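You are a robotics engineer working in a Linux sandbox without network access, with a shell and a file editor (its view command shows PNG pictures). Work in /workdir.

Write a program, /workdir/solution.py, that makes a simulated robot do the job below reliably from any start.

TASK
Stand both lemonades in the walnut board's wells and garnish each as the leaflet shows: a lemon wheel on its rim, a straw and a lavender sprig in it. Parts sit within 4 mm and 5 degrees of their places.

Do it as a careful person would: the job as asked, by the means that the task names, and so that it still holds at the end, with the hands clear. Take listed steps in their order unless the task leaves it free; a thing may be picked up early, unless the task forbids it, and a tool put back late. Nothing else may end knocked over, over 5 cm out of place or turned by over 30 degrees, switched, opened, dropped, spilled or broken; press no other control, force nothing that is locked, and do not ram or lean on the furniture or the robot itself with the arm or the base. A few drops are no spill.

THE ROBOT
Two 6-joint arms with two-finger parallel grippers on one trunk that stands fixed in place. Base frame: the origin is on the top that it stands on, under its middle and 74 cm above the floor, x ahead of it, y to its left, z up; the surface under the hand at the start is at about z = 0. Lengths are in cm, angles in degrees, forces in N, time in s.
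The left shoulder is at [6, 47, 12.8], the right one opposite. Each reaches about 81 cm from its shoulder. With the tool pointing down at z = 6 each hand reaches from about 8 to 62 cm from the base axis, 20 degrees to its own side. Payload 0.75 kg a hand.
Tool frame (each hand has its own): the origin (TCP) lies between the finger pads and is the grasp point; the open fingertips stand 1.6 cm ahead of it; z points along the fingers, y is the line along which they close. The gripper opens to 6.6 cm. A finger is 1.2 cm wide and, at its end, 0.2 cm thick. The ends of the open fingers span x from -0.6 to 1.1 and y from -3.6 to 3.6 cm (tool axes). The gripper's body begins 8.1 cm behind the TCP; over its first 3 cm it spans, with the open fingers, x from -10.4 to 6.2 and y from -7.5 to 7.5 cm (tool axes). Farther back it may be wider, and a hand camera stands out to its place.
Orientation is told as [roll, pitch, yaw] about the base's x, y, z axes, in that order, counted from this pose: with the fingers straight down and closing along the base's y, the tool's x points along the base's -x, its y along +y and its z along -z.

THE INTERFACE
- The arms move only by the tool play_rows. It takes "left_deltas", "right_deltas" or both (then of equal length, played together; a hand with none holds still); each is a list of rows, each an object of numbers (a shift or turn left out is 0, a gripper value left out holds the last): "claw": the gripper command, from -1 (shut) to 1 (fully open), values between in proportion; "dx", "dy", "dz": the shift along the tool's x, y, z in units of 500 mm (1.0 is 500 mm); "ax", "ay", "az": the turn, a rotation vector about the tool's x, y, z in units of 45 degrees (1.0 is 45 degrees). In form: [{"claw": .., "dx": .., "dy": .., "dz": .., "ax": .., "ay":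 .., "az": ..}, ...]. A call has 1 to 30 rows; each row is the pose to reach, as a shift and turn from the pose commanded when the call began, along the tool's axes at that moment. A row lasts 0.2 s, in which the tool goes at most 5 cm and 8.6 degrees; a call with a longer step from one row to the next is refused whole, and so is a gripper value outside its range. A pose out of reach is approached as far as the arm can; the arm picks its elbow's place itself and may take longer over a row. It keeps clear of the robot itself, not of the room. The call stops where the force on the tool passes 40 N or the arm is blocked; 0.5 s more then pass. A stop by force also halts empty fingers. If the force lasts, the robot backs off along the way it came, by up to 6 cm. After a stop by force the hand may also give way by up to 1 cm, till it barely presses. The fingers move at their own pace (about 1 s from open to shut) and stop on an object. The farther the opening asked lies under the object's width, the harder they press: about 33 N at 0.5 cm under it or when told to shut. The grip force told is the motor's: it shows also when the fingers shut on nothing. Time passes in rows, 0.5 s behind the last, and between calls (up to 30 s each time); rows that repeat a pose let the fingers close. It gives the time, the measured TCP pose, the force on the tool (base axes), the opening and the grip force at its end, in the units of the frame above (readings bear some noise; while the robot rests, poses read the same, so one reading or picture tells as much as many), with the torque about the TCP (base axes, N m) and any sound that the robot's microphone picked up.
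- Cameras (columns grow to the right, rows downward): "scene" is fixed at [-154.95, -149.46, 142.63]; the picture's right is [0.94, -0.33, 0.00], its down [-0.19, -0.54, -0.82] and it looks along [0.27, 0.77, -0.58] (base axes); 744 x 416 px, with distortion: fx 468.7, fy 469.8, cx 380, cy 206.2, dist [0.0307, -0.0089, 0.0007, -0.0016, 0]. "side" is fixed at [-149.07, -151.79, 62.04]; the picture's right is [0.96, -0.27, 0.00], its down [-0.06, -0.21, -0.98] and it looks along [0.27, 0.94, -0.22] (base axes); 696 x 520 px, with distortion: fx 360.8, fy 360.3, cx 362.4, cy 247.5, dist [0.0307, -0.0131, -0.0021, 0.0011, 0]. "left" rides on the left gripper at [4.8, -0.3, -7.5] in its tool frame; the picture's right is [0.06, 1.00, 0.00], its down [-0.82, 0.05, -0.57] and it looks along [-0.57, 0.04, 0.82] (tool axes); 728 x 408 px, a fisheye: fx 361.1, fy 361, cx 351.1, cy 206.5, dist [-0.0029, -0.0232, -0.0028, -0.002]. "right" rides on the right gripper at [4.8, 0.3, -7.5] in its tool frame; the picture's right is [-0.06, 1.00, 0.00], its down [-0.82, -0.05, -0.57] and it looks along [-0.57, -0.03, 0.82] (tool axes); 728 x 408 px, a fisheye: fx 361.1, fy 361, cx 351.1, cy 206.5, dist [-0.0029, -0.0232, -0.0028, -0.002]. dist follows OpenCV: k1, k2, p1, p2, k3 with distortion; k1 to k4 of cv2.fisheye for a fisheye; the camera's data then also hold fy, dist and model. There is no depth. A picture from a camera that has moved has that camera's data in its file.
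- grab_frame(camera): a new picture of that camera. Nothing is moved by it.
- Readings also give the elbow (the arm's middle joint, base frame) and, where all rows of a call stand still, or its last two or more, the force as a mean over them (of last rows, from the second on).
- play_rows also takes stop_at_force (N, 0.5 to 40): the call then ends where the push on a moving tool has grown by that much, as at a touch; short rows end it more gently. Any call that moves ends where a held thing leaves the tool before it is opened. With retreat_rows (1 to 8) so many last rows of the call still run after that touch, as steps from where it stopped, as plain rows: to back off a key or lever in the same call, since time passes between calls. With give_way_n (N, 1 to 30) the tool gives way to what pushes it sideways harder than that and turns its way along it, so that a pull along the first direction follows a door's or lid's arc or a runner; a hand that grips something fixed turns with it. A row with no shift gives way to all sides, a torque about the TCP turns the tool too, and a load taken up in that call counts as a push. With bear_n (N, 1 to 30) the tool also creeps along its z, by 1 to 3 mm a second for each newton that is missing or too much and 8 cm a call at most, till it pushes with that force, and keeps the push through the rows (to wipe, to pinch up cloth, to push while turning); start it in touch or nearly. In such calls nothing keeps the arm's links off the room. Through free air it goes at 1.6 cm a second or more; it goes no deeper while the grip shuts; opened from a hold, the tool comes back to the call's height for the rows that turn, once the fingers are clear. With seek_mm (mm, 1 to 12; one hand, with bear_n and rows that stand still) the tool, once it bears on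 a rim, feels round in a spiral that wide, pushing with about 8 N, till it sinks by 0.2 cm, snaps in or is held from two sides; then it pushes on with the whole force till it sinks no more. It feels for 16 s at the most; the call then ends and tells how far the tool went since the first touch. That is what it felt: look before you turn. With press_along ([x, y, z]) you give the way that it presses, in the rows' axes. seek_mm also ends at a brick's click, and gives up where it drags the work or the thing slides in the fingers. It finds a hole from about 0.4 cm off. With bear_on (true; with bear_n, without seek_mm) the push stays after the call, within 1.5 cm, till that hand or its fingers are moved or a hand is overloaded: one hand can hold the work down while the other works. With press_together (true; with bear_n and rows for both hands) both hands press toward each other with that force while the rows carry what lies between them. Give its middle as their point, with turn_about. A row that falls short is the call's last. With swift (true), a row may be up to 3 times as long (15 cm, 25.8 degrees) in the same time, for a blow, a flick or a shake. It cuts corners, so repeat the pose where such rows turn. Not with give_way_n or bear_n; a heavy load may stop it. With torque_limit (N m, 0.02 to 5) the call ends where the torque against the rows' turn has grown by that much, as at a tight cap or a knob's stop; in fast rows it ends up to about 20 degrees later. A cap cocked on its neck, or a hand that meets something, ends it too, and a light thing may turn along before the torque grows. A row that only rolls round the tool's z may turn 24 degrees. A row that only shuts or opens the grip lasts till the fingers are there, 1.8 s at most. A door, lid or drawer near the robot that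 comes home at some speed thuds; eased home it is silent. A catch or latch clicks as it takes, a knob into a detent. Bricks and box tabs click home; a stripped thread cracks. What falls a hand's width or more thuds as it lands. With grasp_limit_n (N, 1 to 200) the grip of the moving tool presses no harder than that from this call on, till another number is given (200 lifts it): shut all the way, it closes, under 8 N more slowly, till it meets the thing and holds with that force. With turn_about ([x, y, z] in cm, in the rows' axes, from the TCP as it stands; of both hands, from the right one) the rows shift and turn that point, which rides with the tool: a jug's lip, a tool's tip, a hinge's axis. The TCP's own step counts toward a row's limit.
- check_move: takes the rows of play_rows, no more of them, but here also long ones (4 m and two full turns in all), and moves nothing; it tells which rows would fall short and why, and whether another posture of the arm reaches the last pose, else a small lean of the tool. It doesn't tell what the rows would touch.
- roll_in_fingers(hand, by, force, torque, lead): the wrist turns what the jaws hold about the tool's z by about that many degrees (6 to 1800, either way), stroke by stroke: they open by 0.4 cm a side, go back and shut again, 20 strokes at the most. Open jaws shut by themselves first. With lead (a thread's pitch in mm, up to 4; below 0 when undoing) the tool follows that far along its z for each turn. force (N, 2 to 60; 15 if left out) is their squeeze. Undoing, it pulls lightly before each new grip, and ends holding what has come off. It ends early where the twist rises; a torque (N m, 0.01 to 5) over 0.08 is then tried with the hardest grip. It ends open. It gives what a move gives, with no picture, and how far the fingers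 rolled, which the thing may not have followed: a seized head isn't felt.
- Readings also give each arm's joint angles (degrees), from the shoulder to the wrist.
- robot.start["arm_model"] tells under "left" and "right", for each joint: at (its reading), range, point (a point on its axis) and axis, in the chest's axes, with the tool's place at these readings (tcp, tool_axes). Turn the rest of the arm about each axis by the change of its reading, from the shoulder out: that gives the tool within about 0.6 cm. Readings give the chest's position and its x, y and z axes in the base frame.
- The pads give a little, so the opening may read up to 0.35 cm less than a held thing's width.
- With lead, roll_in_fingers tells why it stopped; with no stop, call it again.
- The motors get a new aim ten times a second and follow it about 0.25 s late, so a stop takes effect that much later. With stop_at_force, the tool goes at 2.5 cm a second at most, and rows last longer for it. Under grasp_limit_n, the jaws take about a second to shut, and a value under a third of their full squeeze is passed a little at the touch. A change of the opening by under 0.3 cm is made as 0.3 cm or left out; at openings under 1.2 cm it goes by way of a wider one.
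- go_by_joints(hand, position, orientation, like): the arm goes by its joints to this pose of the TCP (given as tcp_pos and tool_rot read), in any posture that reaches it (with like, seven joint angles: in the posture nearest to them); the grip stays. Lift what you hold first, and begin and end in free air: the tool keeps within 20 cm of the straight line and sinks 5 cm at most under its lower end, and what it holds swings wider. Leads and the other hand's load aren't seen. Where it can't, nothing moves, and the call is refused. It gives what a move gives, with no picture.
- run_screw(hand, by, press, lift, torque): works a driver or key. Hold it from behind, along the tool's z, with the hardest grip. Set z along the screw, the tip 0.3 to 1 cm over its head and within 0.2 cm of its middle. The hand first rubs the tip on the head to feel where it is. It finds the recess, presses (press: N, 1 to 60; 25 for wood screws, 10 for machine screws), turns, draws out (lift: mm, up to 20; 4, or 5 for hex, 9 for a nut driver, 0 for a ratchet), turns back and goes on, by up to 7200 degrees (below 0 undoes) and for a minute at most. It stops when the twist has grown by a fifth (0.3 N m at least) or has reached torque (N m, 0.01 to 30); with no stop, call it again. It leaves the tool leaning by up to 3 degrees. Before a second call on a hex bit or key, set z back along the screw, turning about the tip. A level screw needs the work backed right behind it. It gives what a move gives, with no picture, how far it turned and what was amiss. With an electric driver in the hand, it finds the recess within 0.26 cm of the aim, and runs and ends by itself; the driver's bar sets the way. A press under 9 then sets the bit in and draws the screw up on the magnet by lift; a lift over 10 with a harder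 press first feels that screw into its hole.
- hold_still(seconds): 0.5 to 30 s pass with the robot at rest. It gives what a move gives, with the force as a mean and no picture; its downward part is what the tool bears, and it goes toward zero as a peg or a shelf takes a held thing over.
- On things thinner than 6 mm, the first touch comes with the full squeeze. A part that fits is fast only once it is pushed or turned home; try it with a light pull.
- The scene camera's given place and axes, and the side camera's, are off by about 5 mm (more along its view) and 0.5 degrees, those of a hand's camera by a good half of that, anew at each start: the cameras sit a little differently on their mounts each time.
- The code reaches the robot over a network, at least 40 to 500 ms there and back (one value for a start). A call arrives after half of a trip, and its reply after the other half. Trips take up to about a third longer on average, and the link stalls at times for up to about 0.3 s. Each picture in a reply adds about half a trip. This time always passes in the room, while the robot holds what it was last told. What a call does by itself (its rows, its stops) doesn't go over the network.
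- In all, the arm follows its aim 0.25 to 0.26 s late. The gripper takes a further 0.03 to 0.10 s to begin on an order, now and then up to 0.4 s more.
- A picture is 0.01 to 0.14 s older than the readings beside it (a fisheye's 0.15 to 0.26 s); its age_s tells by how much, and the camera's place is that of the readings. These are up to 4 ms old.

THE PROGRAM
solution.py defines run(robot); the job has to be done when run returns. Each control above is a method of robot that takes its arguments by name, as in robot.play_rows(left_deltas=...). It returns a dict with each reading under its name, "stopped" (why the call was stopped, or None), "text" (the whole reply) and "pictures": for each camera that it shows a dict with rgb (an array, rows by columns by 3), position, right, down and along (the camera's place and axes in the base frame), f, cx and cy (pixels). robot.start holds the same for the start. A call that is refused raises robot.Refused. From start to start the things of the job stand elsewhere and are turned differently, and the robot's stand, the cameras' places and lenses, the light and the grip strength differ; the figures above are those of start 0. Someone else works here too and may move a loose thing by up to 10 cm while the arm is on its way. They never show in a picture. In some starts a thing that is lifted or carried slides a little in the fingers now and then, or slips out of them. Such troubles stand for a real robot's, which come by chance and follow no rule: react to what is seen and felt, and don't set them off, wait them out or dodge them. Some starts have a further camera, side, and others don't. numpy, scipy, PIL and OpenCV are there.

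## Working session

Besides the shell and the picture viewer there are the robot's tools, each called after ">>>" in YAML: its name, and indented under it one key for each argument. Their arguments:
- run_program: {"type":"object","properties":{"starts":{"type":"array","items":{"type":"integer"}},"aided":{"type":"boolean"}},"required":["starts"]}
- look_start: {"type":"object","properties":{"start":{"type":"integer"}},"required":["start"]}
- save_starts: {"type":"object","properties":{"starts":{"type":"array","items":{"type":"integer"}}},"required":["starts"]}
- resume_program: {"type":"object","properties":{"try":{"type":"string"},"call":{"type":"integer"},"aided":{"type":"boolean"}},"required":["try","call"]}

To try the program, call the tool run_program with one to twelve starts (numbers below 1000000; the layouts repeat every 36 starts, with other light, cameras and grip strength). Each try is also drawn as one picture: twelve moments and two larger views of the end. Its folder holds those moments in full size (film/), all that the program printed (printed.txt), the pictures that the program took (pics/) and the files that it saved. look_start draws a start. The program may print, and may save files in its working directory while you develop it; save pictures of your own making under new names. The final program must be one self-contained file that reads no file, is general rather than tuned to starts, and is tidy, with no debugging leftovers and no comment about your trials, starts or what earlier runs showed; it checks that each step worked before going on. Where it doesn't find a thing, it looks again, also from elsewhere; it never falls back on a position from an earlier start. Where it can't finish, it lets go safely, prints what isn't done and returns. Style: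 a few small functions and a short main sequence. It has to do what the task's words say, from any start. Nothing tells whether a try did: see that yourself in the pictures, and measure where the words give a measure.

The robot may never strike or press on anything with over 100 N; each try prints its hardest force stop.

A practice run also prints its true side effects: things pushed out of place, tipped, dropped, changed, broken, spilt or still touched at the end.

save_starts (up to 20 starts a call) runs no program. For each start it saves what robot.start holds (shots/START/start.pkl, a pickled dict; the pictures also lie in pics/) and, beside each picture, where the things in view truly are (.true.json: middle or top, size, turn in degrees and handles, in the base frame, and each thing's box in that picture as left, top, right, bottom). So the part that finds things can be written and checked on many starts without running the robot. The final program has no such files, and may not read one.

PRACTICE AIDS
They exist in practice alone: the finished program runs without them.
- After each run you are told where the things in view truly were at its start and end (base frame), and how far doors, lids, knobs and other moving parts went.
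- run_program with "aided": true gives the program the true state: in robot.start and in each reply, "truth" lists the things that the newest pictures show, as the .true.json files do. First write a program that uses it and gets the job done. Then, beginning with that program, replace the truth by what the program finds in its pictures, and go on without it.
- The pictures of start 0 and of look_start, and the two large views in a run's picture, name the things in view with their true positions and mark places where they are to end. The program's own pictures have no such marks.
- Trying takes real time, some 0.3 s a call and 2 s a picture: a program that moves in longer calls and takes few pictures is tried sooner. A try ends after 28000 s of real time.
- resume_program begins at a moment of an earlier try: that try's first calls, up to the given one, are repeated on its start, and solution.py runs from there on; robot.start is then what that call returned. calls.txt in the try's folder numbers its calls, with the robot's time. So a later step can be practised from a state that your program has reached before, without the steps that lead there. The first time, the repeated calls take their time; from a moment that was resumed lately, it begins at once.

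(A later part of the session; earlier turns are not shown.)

```bash
cd /workdir; cat src/g_steps.py src/z_main.py
```

```text
# ---------------------------------------------------------------- measuring from near by

WATCHING = spread(0.35, 0.6)  # a view that the things in it correct
FAR = 1.5, 0.8, 0.4, 0.15, 0.08  # reaches for a thing that may be well off its pose


def look_at(cell, arm, things, count=2, keep_off=()):
    """Pictures of some things, from near by and from directions that differ; the newest first.

    Each has as its companion a picture by the other hand.
    """
    marks = [thing.place(thing.marks()) for thing in things]
    obstacles = cell.obstacles(arm) + list(keep_off)
    poses, eyes, seen = vantages(arm, np.vstack(marks), (16, 36), obstacles, cell.screens(arm))
    shares = [part.mean(1) + 0.03 for part in np.split(seen, np.cumsum([len(points) for points in marks])[:-1], 1)]
    sights = eyes - np.vstack(marks).mean(0)
    worth = np.prod(shares, 0) / np.linalg.norm(sights, axis=1) / (1 + ((angle_between(sights, Z) - 62) / 30) ** 2)
    level = unit(sights * [1, 1, 0])
    apart = np.abs(np.cross(level[:, None], level)[..., 2])
    gain, chosen, views = np.max(worth * apart / (150 + effort(poses[:, None], poses)), 1), [], []
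    for _ in range(count):
        chosen.append(travel_to_best(arm, poses, worth * gain / (150 + effort(arm.pose, poses)), obstacles))
        gain = apart[chosen].min(0)
        views.insert(0, arm.look())
        if cell.other(arm).held:
            views[0].companion = cell.other(arm).look()
    return views


def sight(views, thing, prior):
    """Measure a thing as the newest view has it, which comes first."""
    fit = measure(views, [thing], [FIXED] + [STRAY] * (len(views) - 1) + [prior], FAR)
    if quality(fit) < 0.17 or quality(fit, views=0) < 0.12:
        raise Missing(f"the {thing.NAME} is not where it was")
    return fit.things[0]


def compare(cell, well, views, guesses):
    """Measure a thing, from the best of some guesses, together with the board and what else is in place at a well."""
    keys = [key for key in cell.sound(*KINDS) if key[1] == well]
    others, watching, prior = [cell.board] + [cell.placed[key] for key in keys], [WATCHING] * len(views), guesses[0].LOOSE
    spreads = [FIXED] + [spread((0.2, 0.2, 0.05), 1.0 * (kind is Wheel)) for kind, _ in keys]
    if len(guesses) > 1:
        near = measure(views, others, watching + spreads).views
        fits = [measure(near, [guess], [FIXED] * len(views) + [prior], (1.2, 0.6, 0.3, 0.15)) for guess in guesses]
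        guesses = max(fits, key=quality).things
    fits = [measure(views, guesses + others, watching + [prior] + spreads, reaches) for reaches in (FAR, FAR[2:])]
    fit = max(fits, key=lambda fit: fit.hits.sum())
    if quality(fit, 1) < 0.1 and quality(fit, min(len(others), 2)) < 0.15:
        raise Missing("the board is not where it was")
    if quality(fit) < 0.14:
        raise Trouble(f"the {guesses[0].NAME} is not clearly seen at its place")
    cell.placed.update((key, thing) for key, thing in zip(keys, fit.things[2:]) if key[0] is not Wheel)
    return fit.things[0]


def drift(held, height, before, after):
    """How far a stick has moved at some height, across the fingers and along itself, between two pictures by that hand."""
    cells = grid((-1.5, -2), (1.5, 2), 0.01)
    points = held.place(height * Z) + cells[..., :1] * Y + cells[..., 1:] * held.R[:, 2]
    old, new = (view.at(held.HUE, view.pixels(view.tool[0] + points @ view.tool[1].T)) for view in (before, after))
    match = cv2.matchTemplate(np.float32(new), np.float32(old[40:-40, 80:-80]), cv2.TM_CCOEFF_NORMED)
    return (np.array(np.unravel_index(np.argmax(match), match.shape)) - (40, 80)) / 100


def slide(held, before, after):
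    """How far a held stick has slid along itself."""
    top, low = (drift(held, height, before, after) for height in (held.LENGTH - 1, held.GRIP - 3.5))
    if max(abs(top[0]), abs(low[0])) > 0.08:
        raise Trouble(f"the {held.NAME} has turned in the fingers")
    return top[1]


def plumb(cell, views, stick):
    """Measure a stick in the other hand finely. The straws that stand already show what is upright."""
    own, count, straws = views[0].companion, len(views), cell.sound(Straw)
    held = stick.seen_from(*own.tool)
    for view in views:
        then = held.slid(-slide(held, view.companion, own)).carried(*view.companion.tool)
        view.lag = np.r_[then.p - stick.p, turned_by(then.R @ stick.R.T)]
    spreads = [spread(0.2, 1)] + [spread((0.2, 0.2, 0.1), 0)] * len(straws)
    things = [stick.bare(), *straws.values(), cell.board]
    fit = measure(views, things, [WATCHING] * count + spreads + [FIXED], (0.6, 0.4, 0.25, 0.12))
    fit = measure(fit.views, fit.things[:-1], [spread(0.1, 0.3)] * count + spreads, (0.3, 0.15, 0.08, 0.05))
    if np.sqrt(np.diag(fit.covariance)[6 * count + 3:][:2]).max() > 0.35:
        raise Trouble(f"the {stick.NAME} is not clearly seen beside its glass")
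    cell.placed.update(zip(straws, fit.things[1:]))
    return type(stick)(fit.things[0].p, fit.things[0].R)


def in_place(cell, thing, well):
    """Whether a measured thing is in its place. One that passed before the next part came gets the benefit of the doubt."""
    seat, middle = cell.seat(type(thing), well), thing.marks().mean(0)
    angle, doubt = angle_between(thing.R[:, 2], Z), 1
    if isinstance(thing, Wheel):
        angle = np.hypot(angle, wrap(bearing(thing.R[:, 0]) - bearing(seat.R[:, 0]), 0, 180))
        doubt = 1.5 if (Straw, well) in cell.placed else 1
    elif isinstance(thing, Straw) and angle < 2.5:
        doubt = 1.35 if (Sprig, well) in cell.placed else 1
    return max(angle / 4.8, np.linalg.norm((thing.place(middle) - seat.place(middle)) @ seat.R / thing.LEEWAY)) < doubt


def inspect(cell, well):
    """Measure the parts at a well that have no verdict, and give them one; a bad one only after a second look."""
    kinds = [kind for kind in KINDS if (kind, well) in cell.placed and (kind, well) not in cell.verdicts]
    glass, views = cell.placed[Glass, well], []
    arm = max(cell.arms.values(), key=lambda arm: (not arm.held, np.linalg.norm(arm.tool[0] - glass.p)))
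    toppled = [np.array([[*glass.p[:2], 4, 14, 18], [*glass.p[:2], 6.5, 18, 25]])] if (Straw, well) in cell.placed else []
    for _ in range(2):
        things = [cell.board if Glass in kinds else glass] + [cell.placed[kind, well] for kind in kinds]
        views = look_at(cell, arm, things, 3, toppled) + (views or [cell.other(arm).look()])
        for kind, thing in zip(kinds, things[1:]):
            thing = cell.placed[kind, well] = compare(cell, well, views, [thing] + thing.slumped(glass))
            cell.verdicts[kind, well] = in_place(cell, thing, well)
            if cell.verdicts[kind, well] and kind is not Wheel:
                seat, middle = cell.seat(kind, well), thing.marks().mean(0)
                cell.placed[kind, well] = kind(seat.p + (thing.place(middle) - seat.place(middle)) * [1, 1, 0], seat.R)
        kinds = [kind for kind in kinds if not cell.verdicts[kind, well]]
        if not kinds:
            return
    print(*(f"{name_of(kind, well)} is not in its place" for kind in kinds), sep="\n")


# ---------------------------------------------------------------- taking and setting things

PINCH = np.array([0.35, 0, 1.05])  # where the fingers hold a thing, in tool axes


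def hand_pose(arm, held, p, R):
    """The tool's pose at which a held thing has its grip point at p and the axes R."""
    axes = R @ held.R.T
    return pose_of(arm.hand, p - axes @ held.p, axes)


def stances(arm, held, thing, spins, way, obstacles, whim, costs=0):
    """From which sides the open hand can have hold of a thing, also at some shifts from there. A whim varies the choice.

    Gives a few that differ, the best first: how badly each goes, and the thing turned to suit.
    How near the hand may come to the first obstacle, the robot's own body, is left to the robot.
    """
    R = thing.R @ about(Z, spins)
    poses = hand_pose(arm, held, thing.p, R)
    sweep = np.array([backed(poses, back) for back in (0, 2, 5, 9)] +
                     [shifted(poses, by * [1, 1, share]) for by in way for share in (0.3, 0.6, 1)])
    clear, room = clearance(arm, sweep, obstacles, thing.WIDE).min(0), joint_room(arm, sweep).min(0)
    cost = costs + np.sum(np.maximum(3 - clear, 0) ** 2, -1) + 0.02 * np.maximum(15 - room, 0) ** 2
    cost += 1e-4 * np.sum(arm.joints(poses)[:, 3::2] ** 2, -1) + min(whim, 2) * RANDOM.random(len(cost))
    score = (clear[:, 1:].min(-1) > 0) * (room > 1) / (1 + cost)
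    best = [int(i) for _, _, i in peaks(score, np.c_[heading(spins)[:, :2], range(len(R))], 3, 0.5)]
    return [(cost[i], type(thing)(thing.p, R[i])) for i in best]


def settings(cell, arm, held, well, obstacles, whim=0):
    """The stances for setting a held thing at a well."""
    seat, way = cell.seat(type(held), well), cell.offset(well, held.STAGES)
    return stances(arm, held, seat, held.SIDES, way, obstacles, whim, held.COSTS)


def grasps_for(cell, arm, thing, well, lift, obstacles):
    """Grasps for both taking a thing and setting it, the best first.

    Each has the thing turned to suit, and the thing in tool axes before (met) and after (held) the pads have righted it.
    """
    kind, grasps = type(thing), []
    way, whim = [lift * thing.R[:, 2]], cell.setbacks[kind, well]
    for pitch in kind.PITCHES:
        held = kind(PINCH, axes_of(np.array([0, 0, 0, 0, pitch, 0.0])).T)
        for (second, _), tilt in product(settings(cell, arm, held, well, obstacles)[:1], kind.TILTS):
            met = kind(PINCH, held.R @ about(X, tilt))
            for first, turned in stances(arm, met, thing, kind.SPINS, way, obstacles, whim):
                cost = first + second + 0.05 * abs(pitch - kind.PITCHES[0]) + 0.15 * abs(tilt)
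                grasps.append(SimpleNamespace(cost=cost, turned=turned, met=met, held=held))
    return sorted(grasps, key=lambda grasp: grasp.cost)


def close_in(arm, met, thing, views, prior):
    """Bring the open fingers round a thing, measuring it anew on the way, and grip it."""
    for back in (4.5, 2, 0):
        views = [arm.look()] + views
        thing = sight(views, thing, prior)
        goal = backed(hand_pose(arm, met, thing.p, thing.R), back)
        arm.settle(goal, 0.25 if back else 0.1, tries=4)
        if np.linalg.norm(arm.tool[0] - goal[:3]) > 0.6:
            raise Trouble(f"something keeps the fingers from the {thing.NAME}")
    arm.grip(thing.GAP, thing.GAP, force=thing.FORCE)
    if arm.squeeze < 1.2 or not 0.15 < arm.gap < thing.GAP + 0.95:
        raise Missing(f"the fingers have missed the {thing.NAME}")
    return thing


def take(cell, arm, known, well, lift, prior):
    """Look at a thing, grip it so that it can be set at a well, and lift it."""
    arm.grip(OPEN)
    views = look_at(cell, arm, [known])
    thing = sight(views, known, prior)
    arm.grip(thing.WIDE)
    grasps, spare = grasps_for(cell, arm, thing, well, lift, cell.obstacles(arm, known)), SIDE[arm.hand] * Y
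    poses = [hand_pose(arm, grasp.met, thing.p, grasp.turned.R) for grasp in grasps]
    ways = [[backed(pose, 9), *shifted(np.array([backed(pose, 9), pose, shifted(pose, lift * thing.R[:, 2])]), spare)]
            for pose in poses]
    grasp, start = grasps[travel(arm, ways, cell.obstacles(arm))], arm.pose
    try:
        thing = close_in(arm, grasp.met, grasp.turned, views, prior)
    except Trouble:
        arm.grip(thing.WIDE)
        arm.move(start, step=1)
        raise
    cell.forget(known)
    arm.held, arm.origin = grasp.held, (shifted(arm.pose, lift * thing.R[:, 2]), arm.pose)
    arm.move(arm.origin[0], step=0.6)


def pick(cell, kind, well):
    """Take a thing for a well: the one that is there already, with either hand, else the handiest one in stock."""
    if (kind, well) in cell.placed:
        options = [(arm, cell.placed[kind, well]) for arm in cell.arms.values() if not arm.held]
        lift, prior = kind.STAGES[:, 2].max(), kind.LOOSE
        cell.setbacks[kind, well] += 1
        cell.verdicts.pop((kind, well), None)
        cell.disturb(well)
    else:
        options = [(cell.arms[kind.HAND], thing) for thing in cell.stock if type(thing) is kind]
        lift, prior = kind.LIFT, kind.SPREAD
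    if not options:
        raise Missing(f"no {kind.NAME} is to be seen")
    for arm, _ in options:
        cell.park(cell.other(arm))
    grasps = [grasps_for(cell, arm, thing, well, lift, cell.obstacles(arm, thing)) for arm, thing in options]
    costs = [each[0].cost if each else np.inf for each in grasps]
    take(cell, *options[np.argmin(costs)], well, lift, prior)


def let_go(cell, arm):
    """Open the fingers little by little, and draw them back."""
    thing, arm.held = arm.held.carried(*arm.tool), None
    cell.note(thing)
    arm.grip(*(arm.gap + 0.42 * np.arange(1, 4)), thing.WIDE)
    arm.move(backed(arm.pose, 8), step=0.8)
    arm.grip(OPEN)


def put_back(cell, arm):
    """Return a held thing to where it was taken from."""
    travel(arm, arm.origin[:1], cell.obstacles(arm))
    arm.settle(arm.origin[0])
    arm.move(arm.origin[1], step=0.4)
    let_go(cell, arm)


def watch(cell, arm, well, goal):
    """Measure how a glass or wheel sits in the fingers, against its place, with pictures by both hands."""
    thing = arm.held.carried(*arm.tool)
    way = np.vstack([np.linspace(arm.pose, goal, 4), [backed(goal, 8)]])
    base = cell.board if isinstance(thing, Glass) else cell.placed[Glass, well]
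    views = look_at(cell, cell.other(arm), [thing, base], 2, [as_obstacle(*arm.balls(way, OPEN))])
    guesses = [arm.held.slid(-down).carried(*arm.tool) for down in thing.SLIDES]
    thing = compare(cell, well, views + [views[0].companion], guesses)
    arm.held = thing.seen_from(*arm.tool)
    return thing


def fit_in(cell, arm, well, pose_at):
    """Lower a glass into its well, or a wheel onto its rim, stage by stage."""
    kind = type(arm.held)
    for stage in kind.STAGES[:-1]:
        arm.settle(pose_at(stage))
        watch(cell, arm, well, pose_at(0 * Z))
        arm.settle(pose_at(stage), 0.07)
    arm.settle(pose_at(kind.STAGES[-1]), 0.1, tries=3, step=0.5)
    arm.move(pose_at(kind.DROP * Z), step=0.15)
    if not in_place(cell, watch(cell, arm, well, pose_at(0 * Z)), well):
        raise Trouble(f"the {kind.NAME} did not go into its place")


def risk_of(cell, arm, well):
    """Above 1, the held stick may not stay in its place if it is let go now."""
    stick, seat, ends = arm.held.carried(*arm.tool), cell.seat(type(arm.held), well), np.outer([0, Straw.LENGTH], Z)
    return stick.risk(*(stick.place(ends) - seat.place(ends) - stick.DROP * Z) @ seat.R)


def track(arm, before):
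    """Allow for a slide of the held stick since a picture by that hand. Gives the picture to go by from now on."""
    after = arm.look()
    slid = slide(arm.held, before, after)
    if abs(slid) < 0.05:
        return before
    arm.held = arm.held.slid(slid)
    return after


def stays(arm, across):
    """Ease the fingers off a sprig, and tell whether to leave it so.

    If its head follows one of them, its foot is off the other way. It is then gripped again, unless it has slid
    toward the fingertips, which would wedge it against the straw.
    """
    held, jaws, arm.held = arm.held, arm.tool[1][:, 1], None
    arm.grip(1.35)
    before = arm.look()
    arm.grip(1.75, 1.75)
    after = arm.look()
    moved = drift(held, held.GRIP - 2.2, before, after)[0] + (after.tool[0] - before.tool[0]) @ jaws
    slid = moved / (across @ jaws)
    again = abs(moved) > 0.08 and slid * across @ arm.tool[1][:, 2] < 0.04
    if again:
        arm.grip(held.GAP, held.GAP, force=held.FORCE)
        head, foot = slid * across - moved * jaws, -0.2 * np.sign(slid) * across
        change = np.r_[head, np.degrees(np.cross(Z, head - foot) / held.GRIP)]
        held = held.carried(*arm.tool).moved(change).seen_from(*arm.tool)
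    arm.held = held
    return not again


def stand_in(cell, arm, well, pose_at):
    """Measure a stick beside its glass, where all of it shows. Then hold it just above the glass's bottom."""
    kind, (_, beside, high, over, low) = type(arm.held), arm.held.STAGES
    arm.settle(pose_at(beside), 0.2)
    neighbours = [thing for (_, at), thing in cell.sound(Glass, Straw).items() if at == well]
    views = look_at(cell, cell.other(arm), [arm.held.carried(*arm.tool).bare(), *neighbours], 6)
    before = views[0].companion
    stick = compare(cell, well, views + [before], [arm.held.carried(*arm.tool)])
    arm.held = plumb(cell, views, stick).seen_from(*arm.tool)
    cell.park(cell.other(arm))
    arm.move(pose_at(high), step=1.2)
    arm.settle(pose_at(over), 0.15, tries=3)
    arm.settle(pose_at(low), 0.15, tries=2, step=0.6)
    for tries in range(40):
        goal = pose_at(kind.DROP * Z)
        arm.move(run_up(arm, pose_at(low), goal, cell.obstacles(arm)), goal, step=0.7)
        if risk_of(cell, arm, well) < 1 + tries / 40:
            before = track(arm, before)
            if risk_of(cell, arm, well) < 1.4 + tries / 40:
                if kind is Straw or stays(arm, cell.seat(kind, well).R[:, 0]):
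                    return
                before = track(arm, before)
    raise Trouble(f"the arm does not come to rest with the {kind.NAME} at its place")


def place(cell, arm, well):
    """Bring the held thing to its place and let go of it there; if that goes amiss, lift it clear again."""
    def pose_at(stage, turned=None):
        seat, R = cell.seat(kind, well), (turned or chosen).R
        return hand_pose(arm, arm.held, seat.p + cell.offset(well, stage), swing(R[:, 2], seat.R[:, 2]) @ R)

    kind = type(arm.held)
    cell.park(cell.other(arm))
    obstacles = cell.obstacles(arm)
    sides = settings(cell, arm, arm.held, well, obstacles, cell.setbacks[kind, well])
    _, chosen = sides[travel(arm, [[pose_at(stage, turned) for stage in kind.STAGES] for _, turned in sides], obstacles)]
    clear = pose_at(kind.STAGES[:, 2].max() * Z)[2]
    try:
        (stand_in if issubclass(kind, Stick) else fit_in)(cell, arm, well, pose_at)
    except Slipped:
        raise
    except Trouble:
        cell.disturb(well)
        aside = shifted(arm.pose, cell.offset(well, kind.STAGES[-1]))
        arm.move(aside, np.r_[aside[:2], max(clear, aside[2]), aside[3:]], step=0.6)
        raise
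    let_go(cell, arm)


# ---------------------------------------------------------------- the job

# In the leaflet's order; each arm serves the well that is farther from it first.
PARTS = [(Glass, RIGHT_WELL), (Glass, LEFT_WELL), (Wheel, LEFT_WELL), (Wheel, RIGHT_WELL),
         (Straw, LEFT_WELL), (Straw, RIGHT_WELL), (Sprig, RIGHT_WELL), (Sprig, LEFT_WELL)]
PATIENCE = 9  # setbacks after which a part is left as it is


def advance(cell, kind, well):
    """Take the next step toward having one part in its place. Only a sprig may wait in a hand meanwhile."""
    holder = next((arm for arm in cell.arms.values() if type(arm.held) is kind), None)
    loaded = [arm for arm in cell.arms.values() if arm.held]
    if (kind, well) in cell.placed and (kind, well) not in cell.verdicts:
        inspect(cell, well)
    elif holder and (kind, well) not in cell.placed:
        place(cell, holder, well)
    elif holder or any(type(arm.held) is not Sprig for arm in loaded):
        put_back(cell, holder or next(arm for arm in loaded if type(arm.held) is not Sprig))
    elif kind is Straw and (Sprig, well) in cell.placed and not loaded:
        pick(cell, Sprig, well)
    else:
        pick(cell, kind, well)


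def recover(cell, kind, trouble):
    """Find out how things stand after a step has failed."""
    if isinstance(trouble, Slipped):
        arm, thing = trouble.arm, trouble.thing
        arm.grip(OPEN)
        arm.move(backed(arm.pose, 6), step=0.8)
        if not cell.note(thing):
            search(cell, type(thing))
    elif isinstance(trouble, Missing):
        search(cell, kind)


def open_parts(cell):
    """The parts that are not known to be in place and can still be worked on."""
    return [(kind, well) for kind, well in PARTS if not cell.verdicts.get((kind, well))
            and cell.setbacks[kind, well] < PATIENCE and (kind is Glass or cell.verdicts.get((Glass, well)))]


def attempt(step, *arguments):
    """Take a step; gives what went wrong, if anything did."""
    try:
        step(*arguments)
    except Trouble as trouble:
        print(trouble)
        return trouble


def assemble(cell):
    while open_parts(cell):
        kind, well = open_parts(cell)[0]
        trouble = attempt(advance, cell, kind, well)
        if trouble:
            cell.setbacks[kind, well] += 1
            attempt(recover, cell, kind, trouble)


def run(robot):
    cell = Cell(robot)
    for arm in cell.arms.values():
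        attempt(arm.move, shifted(arm.pose, 6 * arm.homeward + (30.5 - arm.pose[2]) * Z))
    if any(attempt(get_ready, cell) is None for _ in range(3)):
        assemble(cell)
        for well in (LEFT_WELL, RIGHT_WELL):
            cell.disturb(well, (Wheel, Straw, Sprig))
        assemble(cell)
    for arm in cell.arms.values():
        if arm.held:
            attempt(put_back, cell, arm)
        attempt(cell.park, arm)
    for kind, well in PARTS:
        if not cell.verdicts.get((kind, well)):
            print(f"Not done: {name_of(kind, well)} is not seen in its place.")
```

View /workdir/runs/048_start39/film.png

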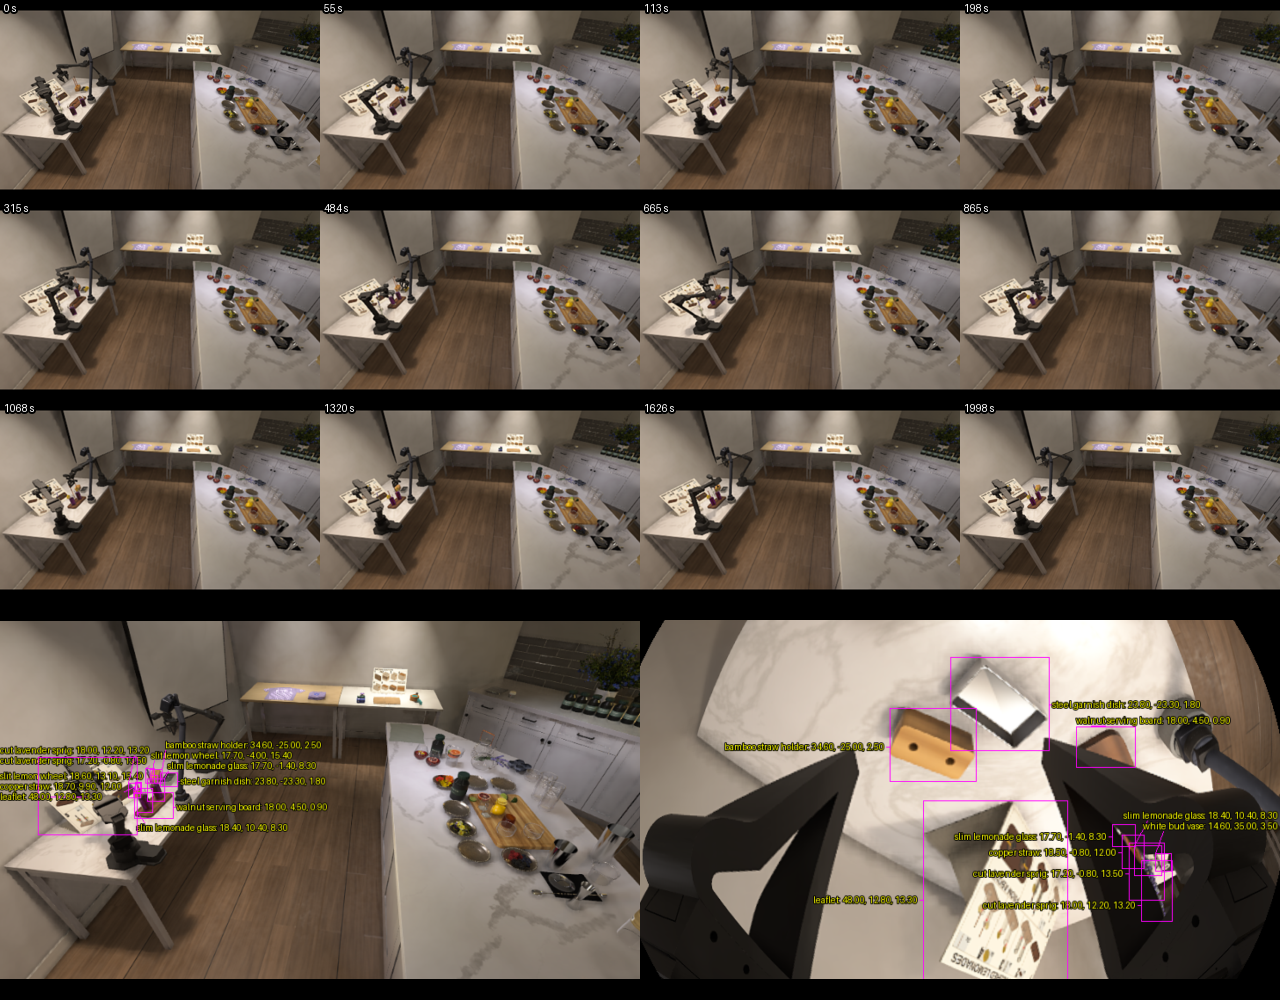

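```bash
cd /workdir; ls runs/048_start39 runs/048_start39/film; tail -130 runs/048_start39/calls.txt | cut -c1-150; cat dev/strip.py
```

```text
runs/048_start39:
calls.txt
film
film.png
pics
printed.txt
solution.py

runs/048_start39/film:
00_0s.png
01_55s.png
02_113s.png
03_198s.png
04_315s.png
05_484s.png
06_665s.png
07_865s.png
08_1068s.png
09_1320s.png
10_1626s.png
11_1998s.png
1062 1771.2 s play_rows
1063 1771.7 s check_move
1064 1775.2 s play_rows
1065 1776.4 s hold_still
1066 1776.5 s grab_frame
1067 1777.4 s check_move
1068 1782.3 s play_rows
1069 1783.4 s hold_still
1070 1783.6 s grab_frame
1071 1785.7 s play_rows
1072 1786.0 s check_move
1073 1790.6 s play_rows
1074 1791.8 s hold_still
1075 1791.9 s grab_frame
1076 1794.2 s play_rows
1077 1795.4 s hold_still
1078 1795.5 s grab_frame
1079 1797.4 s play_rows
1080 1798.7 s play_rows
1081 1799.8 s hold_still
1082 1800.0 s grab_frame
1083 1801.7 s play_rows
1084 1802.9 s play_rows
1085 1804.2 s play_rows
1086 1806.9 s play_rows
1087 1813.2 s play_rows
1088 1813.7 s check_move
1089 1817.5 s play_rows
1090 1818.7 s hold_still
1091 1818.8 s grab_frame
1092 1820.1 s hold_still
1093 1820.3 s grab_frame
1094 1821.1 s check_move
1095 1827.2 s play_rows
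1096 1828.4 s hold_still
1097 1828.5 s grab_frame
1098 1829.8 s hold_still
1099 1830.0 s grab_frame
1100 1830.9 s check_move
1101 1835.5 s play_rows
1102 1840.0 s play_rows
1103 1841.2 s hold_still
1104 1841.3 s grab_frame
1105 1842.7 s hold_still
1106 1842.8 s grab_frame
1107 1844.1 s hold_still
1108 1844.3 s grab_frame
1109 1845.7 s check_move
1110 1850.2 s play_rows
1111 1851.2 s check_move
1112 1855.1 s play_rows
1113 1857.0 s play_rows
1114 1858.2 s check_move
1115 1863.8 s play_rows
1116 1865.0 s hold_still
1117 1865.2 s grab_frame
1118 1866.5 s hold_still
1119 1866.7 s grab_frame
1120 1867.5 s check_move
1121 1871.4 s play_rows
1122 1875.3 s play_rows
1123 1876.4 s hold_still
1124 1876.7 s grab_frame
1125 1878.0 s hold_still
1126 1878.2 s grab_frame
1127 1879.1 s check_move
1128 1883.6 s play_rows
1129 1884.8 s hold_still
1130 1884.9 s grab_frame
1131 1886.2 s hold_still
1132 1886.4 s grab_frame
1133 1889.0 s check_move
1134 1893.2 s play_rows
1135 1897.3 s play_rows
1136 1898.5 s hold_still
1137 1898.6 s grab_frame
1138 1900.0 s hold_still
1139 1900.2 s grab_frame
1140 1900.7 s check_move
1141 1904.6 s play_rows
1142 1908.5 s play_rows
1143 1909.7 s hold_still
1144 1909.8 s grab_frame
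1145 1911.1 s hold_still
1146 1911.3 s grab_frame
1147 1911.9 s check_move
1148 1916.0 s play_rows
1149 1920.3 s play_rows
1150 1921.5 s hold_still
1151 1921.6 s grab_frame
1152 1922.9 s hold_still
1153 1923.1 s grab_frame
1154 1925.2 s check_move
1155 1928.9 s play_rows
1156 1932.6 s play_rows
1157 1934.8 s play_rows
1158 1936.2 s play_rows
1159 1941.8 s play_rows
1160 1943.3 s play_rows
1161 1946.4 s play_rows
1162 1949.5 s play_rows
1163 1950.6 s hold_still
1164 1950.8 s grab_frame
1165 1952.5 s play_rows
1166 1953.6 s hold_still
1167 1953.8 s grab_frame
1168 1956.2 s play_rows
1169 1957.3 s hold_still
1170 1957.5 s grab_frame
1171 1962.2 s play_rows
1172 1965.3 s play_rows
1173 1967.1 s play_rows
1174 1967.7 s check_move
1175 1971.4 s play_rows
1176 1972.6 s hold_still
1177 1972.8 s grab_frame
1178 1973.6 s check_move
1179 1979.2 s play_rows
1180 1980.4 s hold_still
1181 1980.6 s grab_frame
1182 1980.9 s check_move
1183 1983.7 s play_rows
1184 1984.9 s hold_still
1185 1985.2 s grab_frame
1186 1986.6 s hold_still
1187 1986.7 s grab_frame
1188 1989.8 s check_move
1189 1994.4 s play_rows
1190 1994.6 s check_move
1191 1998.1 s play_rows
import cv2,numpy as np,glob,sys
fs=sorted((f for f in glob.glob(f'/workdir/runs/{sys.argv[1]}/pics/*_{sys.argv[2]}.png') if not f.split('/')[-1].startswith('000')),key=lambda f:int(f.split('/')[-1].split('_')[0]))[int(sys.argv[3]):int(sys.argv[4])]
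ims=[cv2.imread(f)[20:230,290:430][::-1,::-1] for f in fs]
n=6;ims+=[0*ims[0]]*(-len(ims)%n)
cv2.imwrite('/tmp/v.png',cv2.resize(np.vstack([np.hstack(ims[i:i+n]) for i in range(0,len(ims),n)]),None,fx=1.7,fy=1.7,interpolation=cv2.INTER_CUBIC))
```

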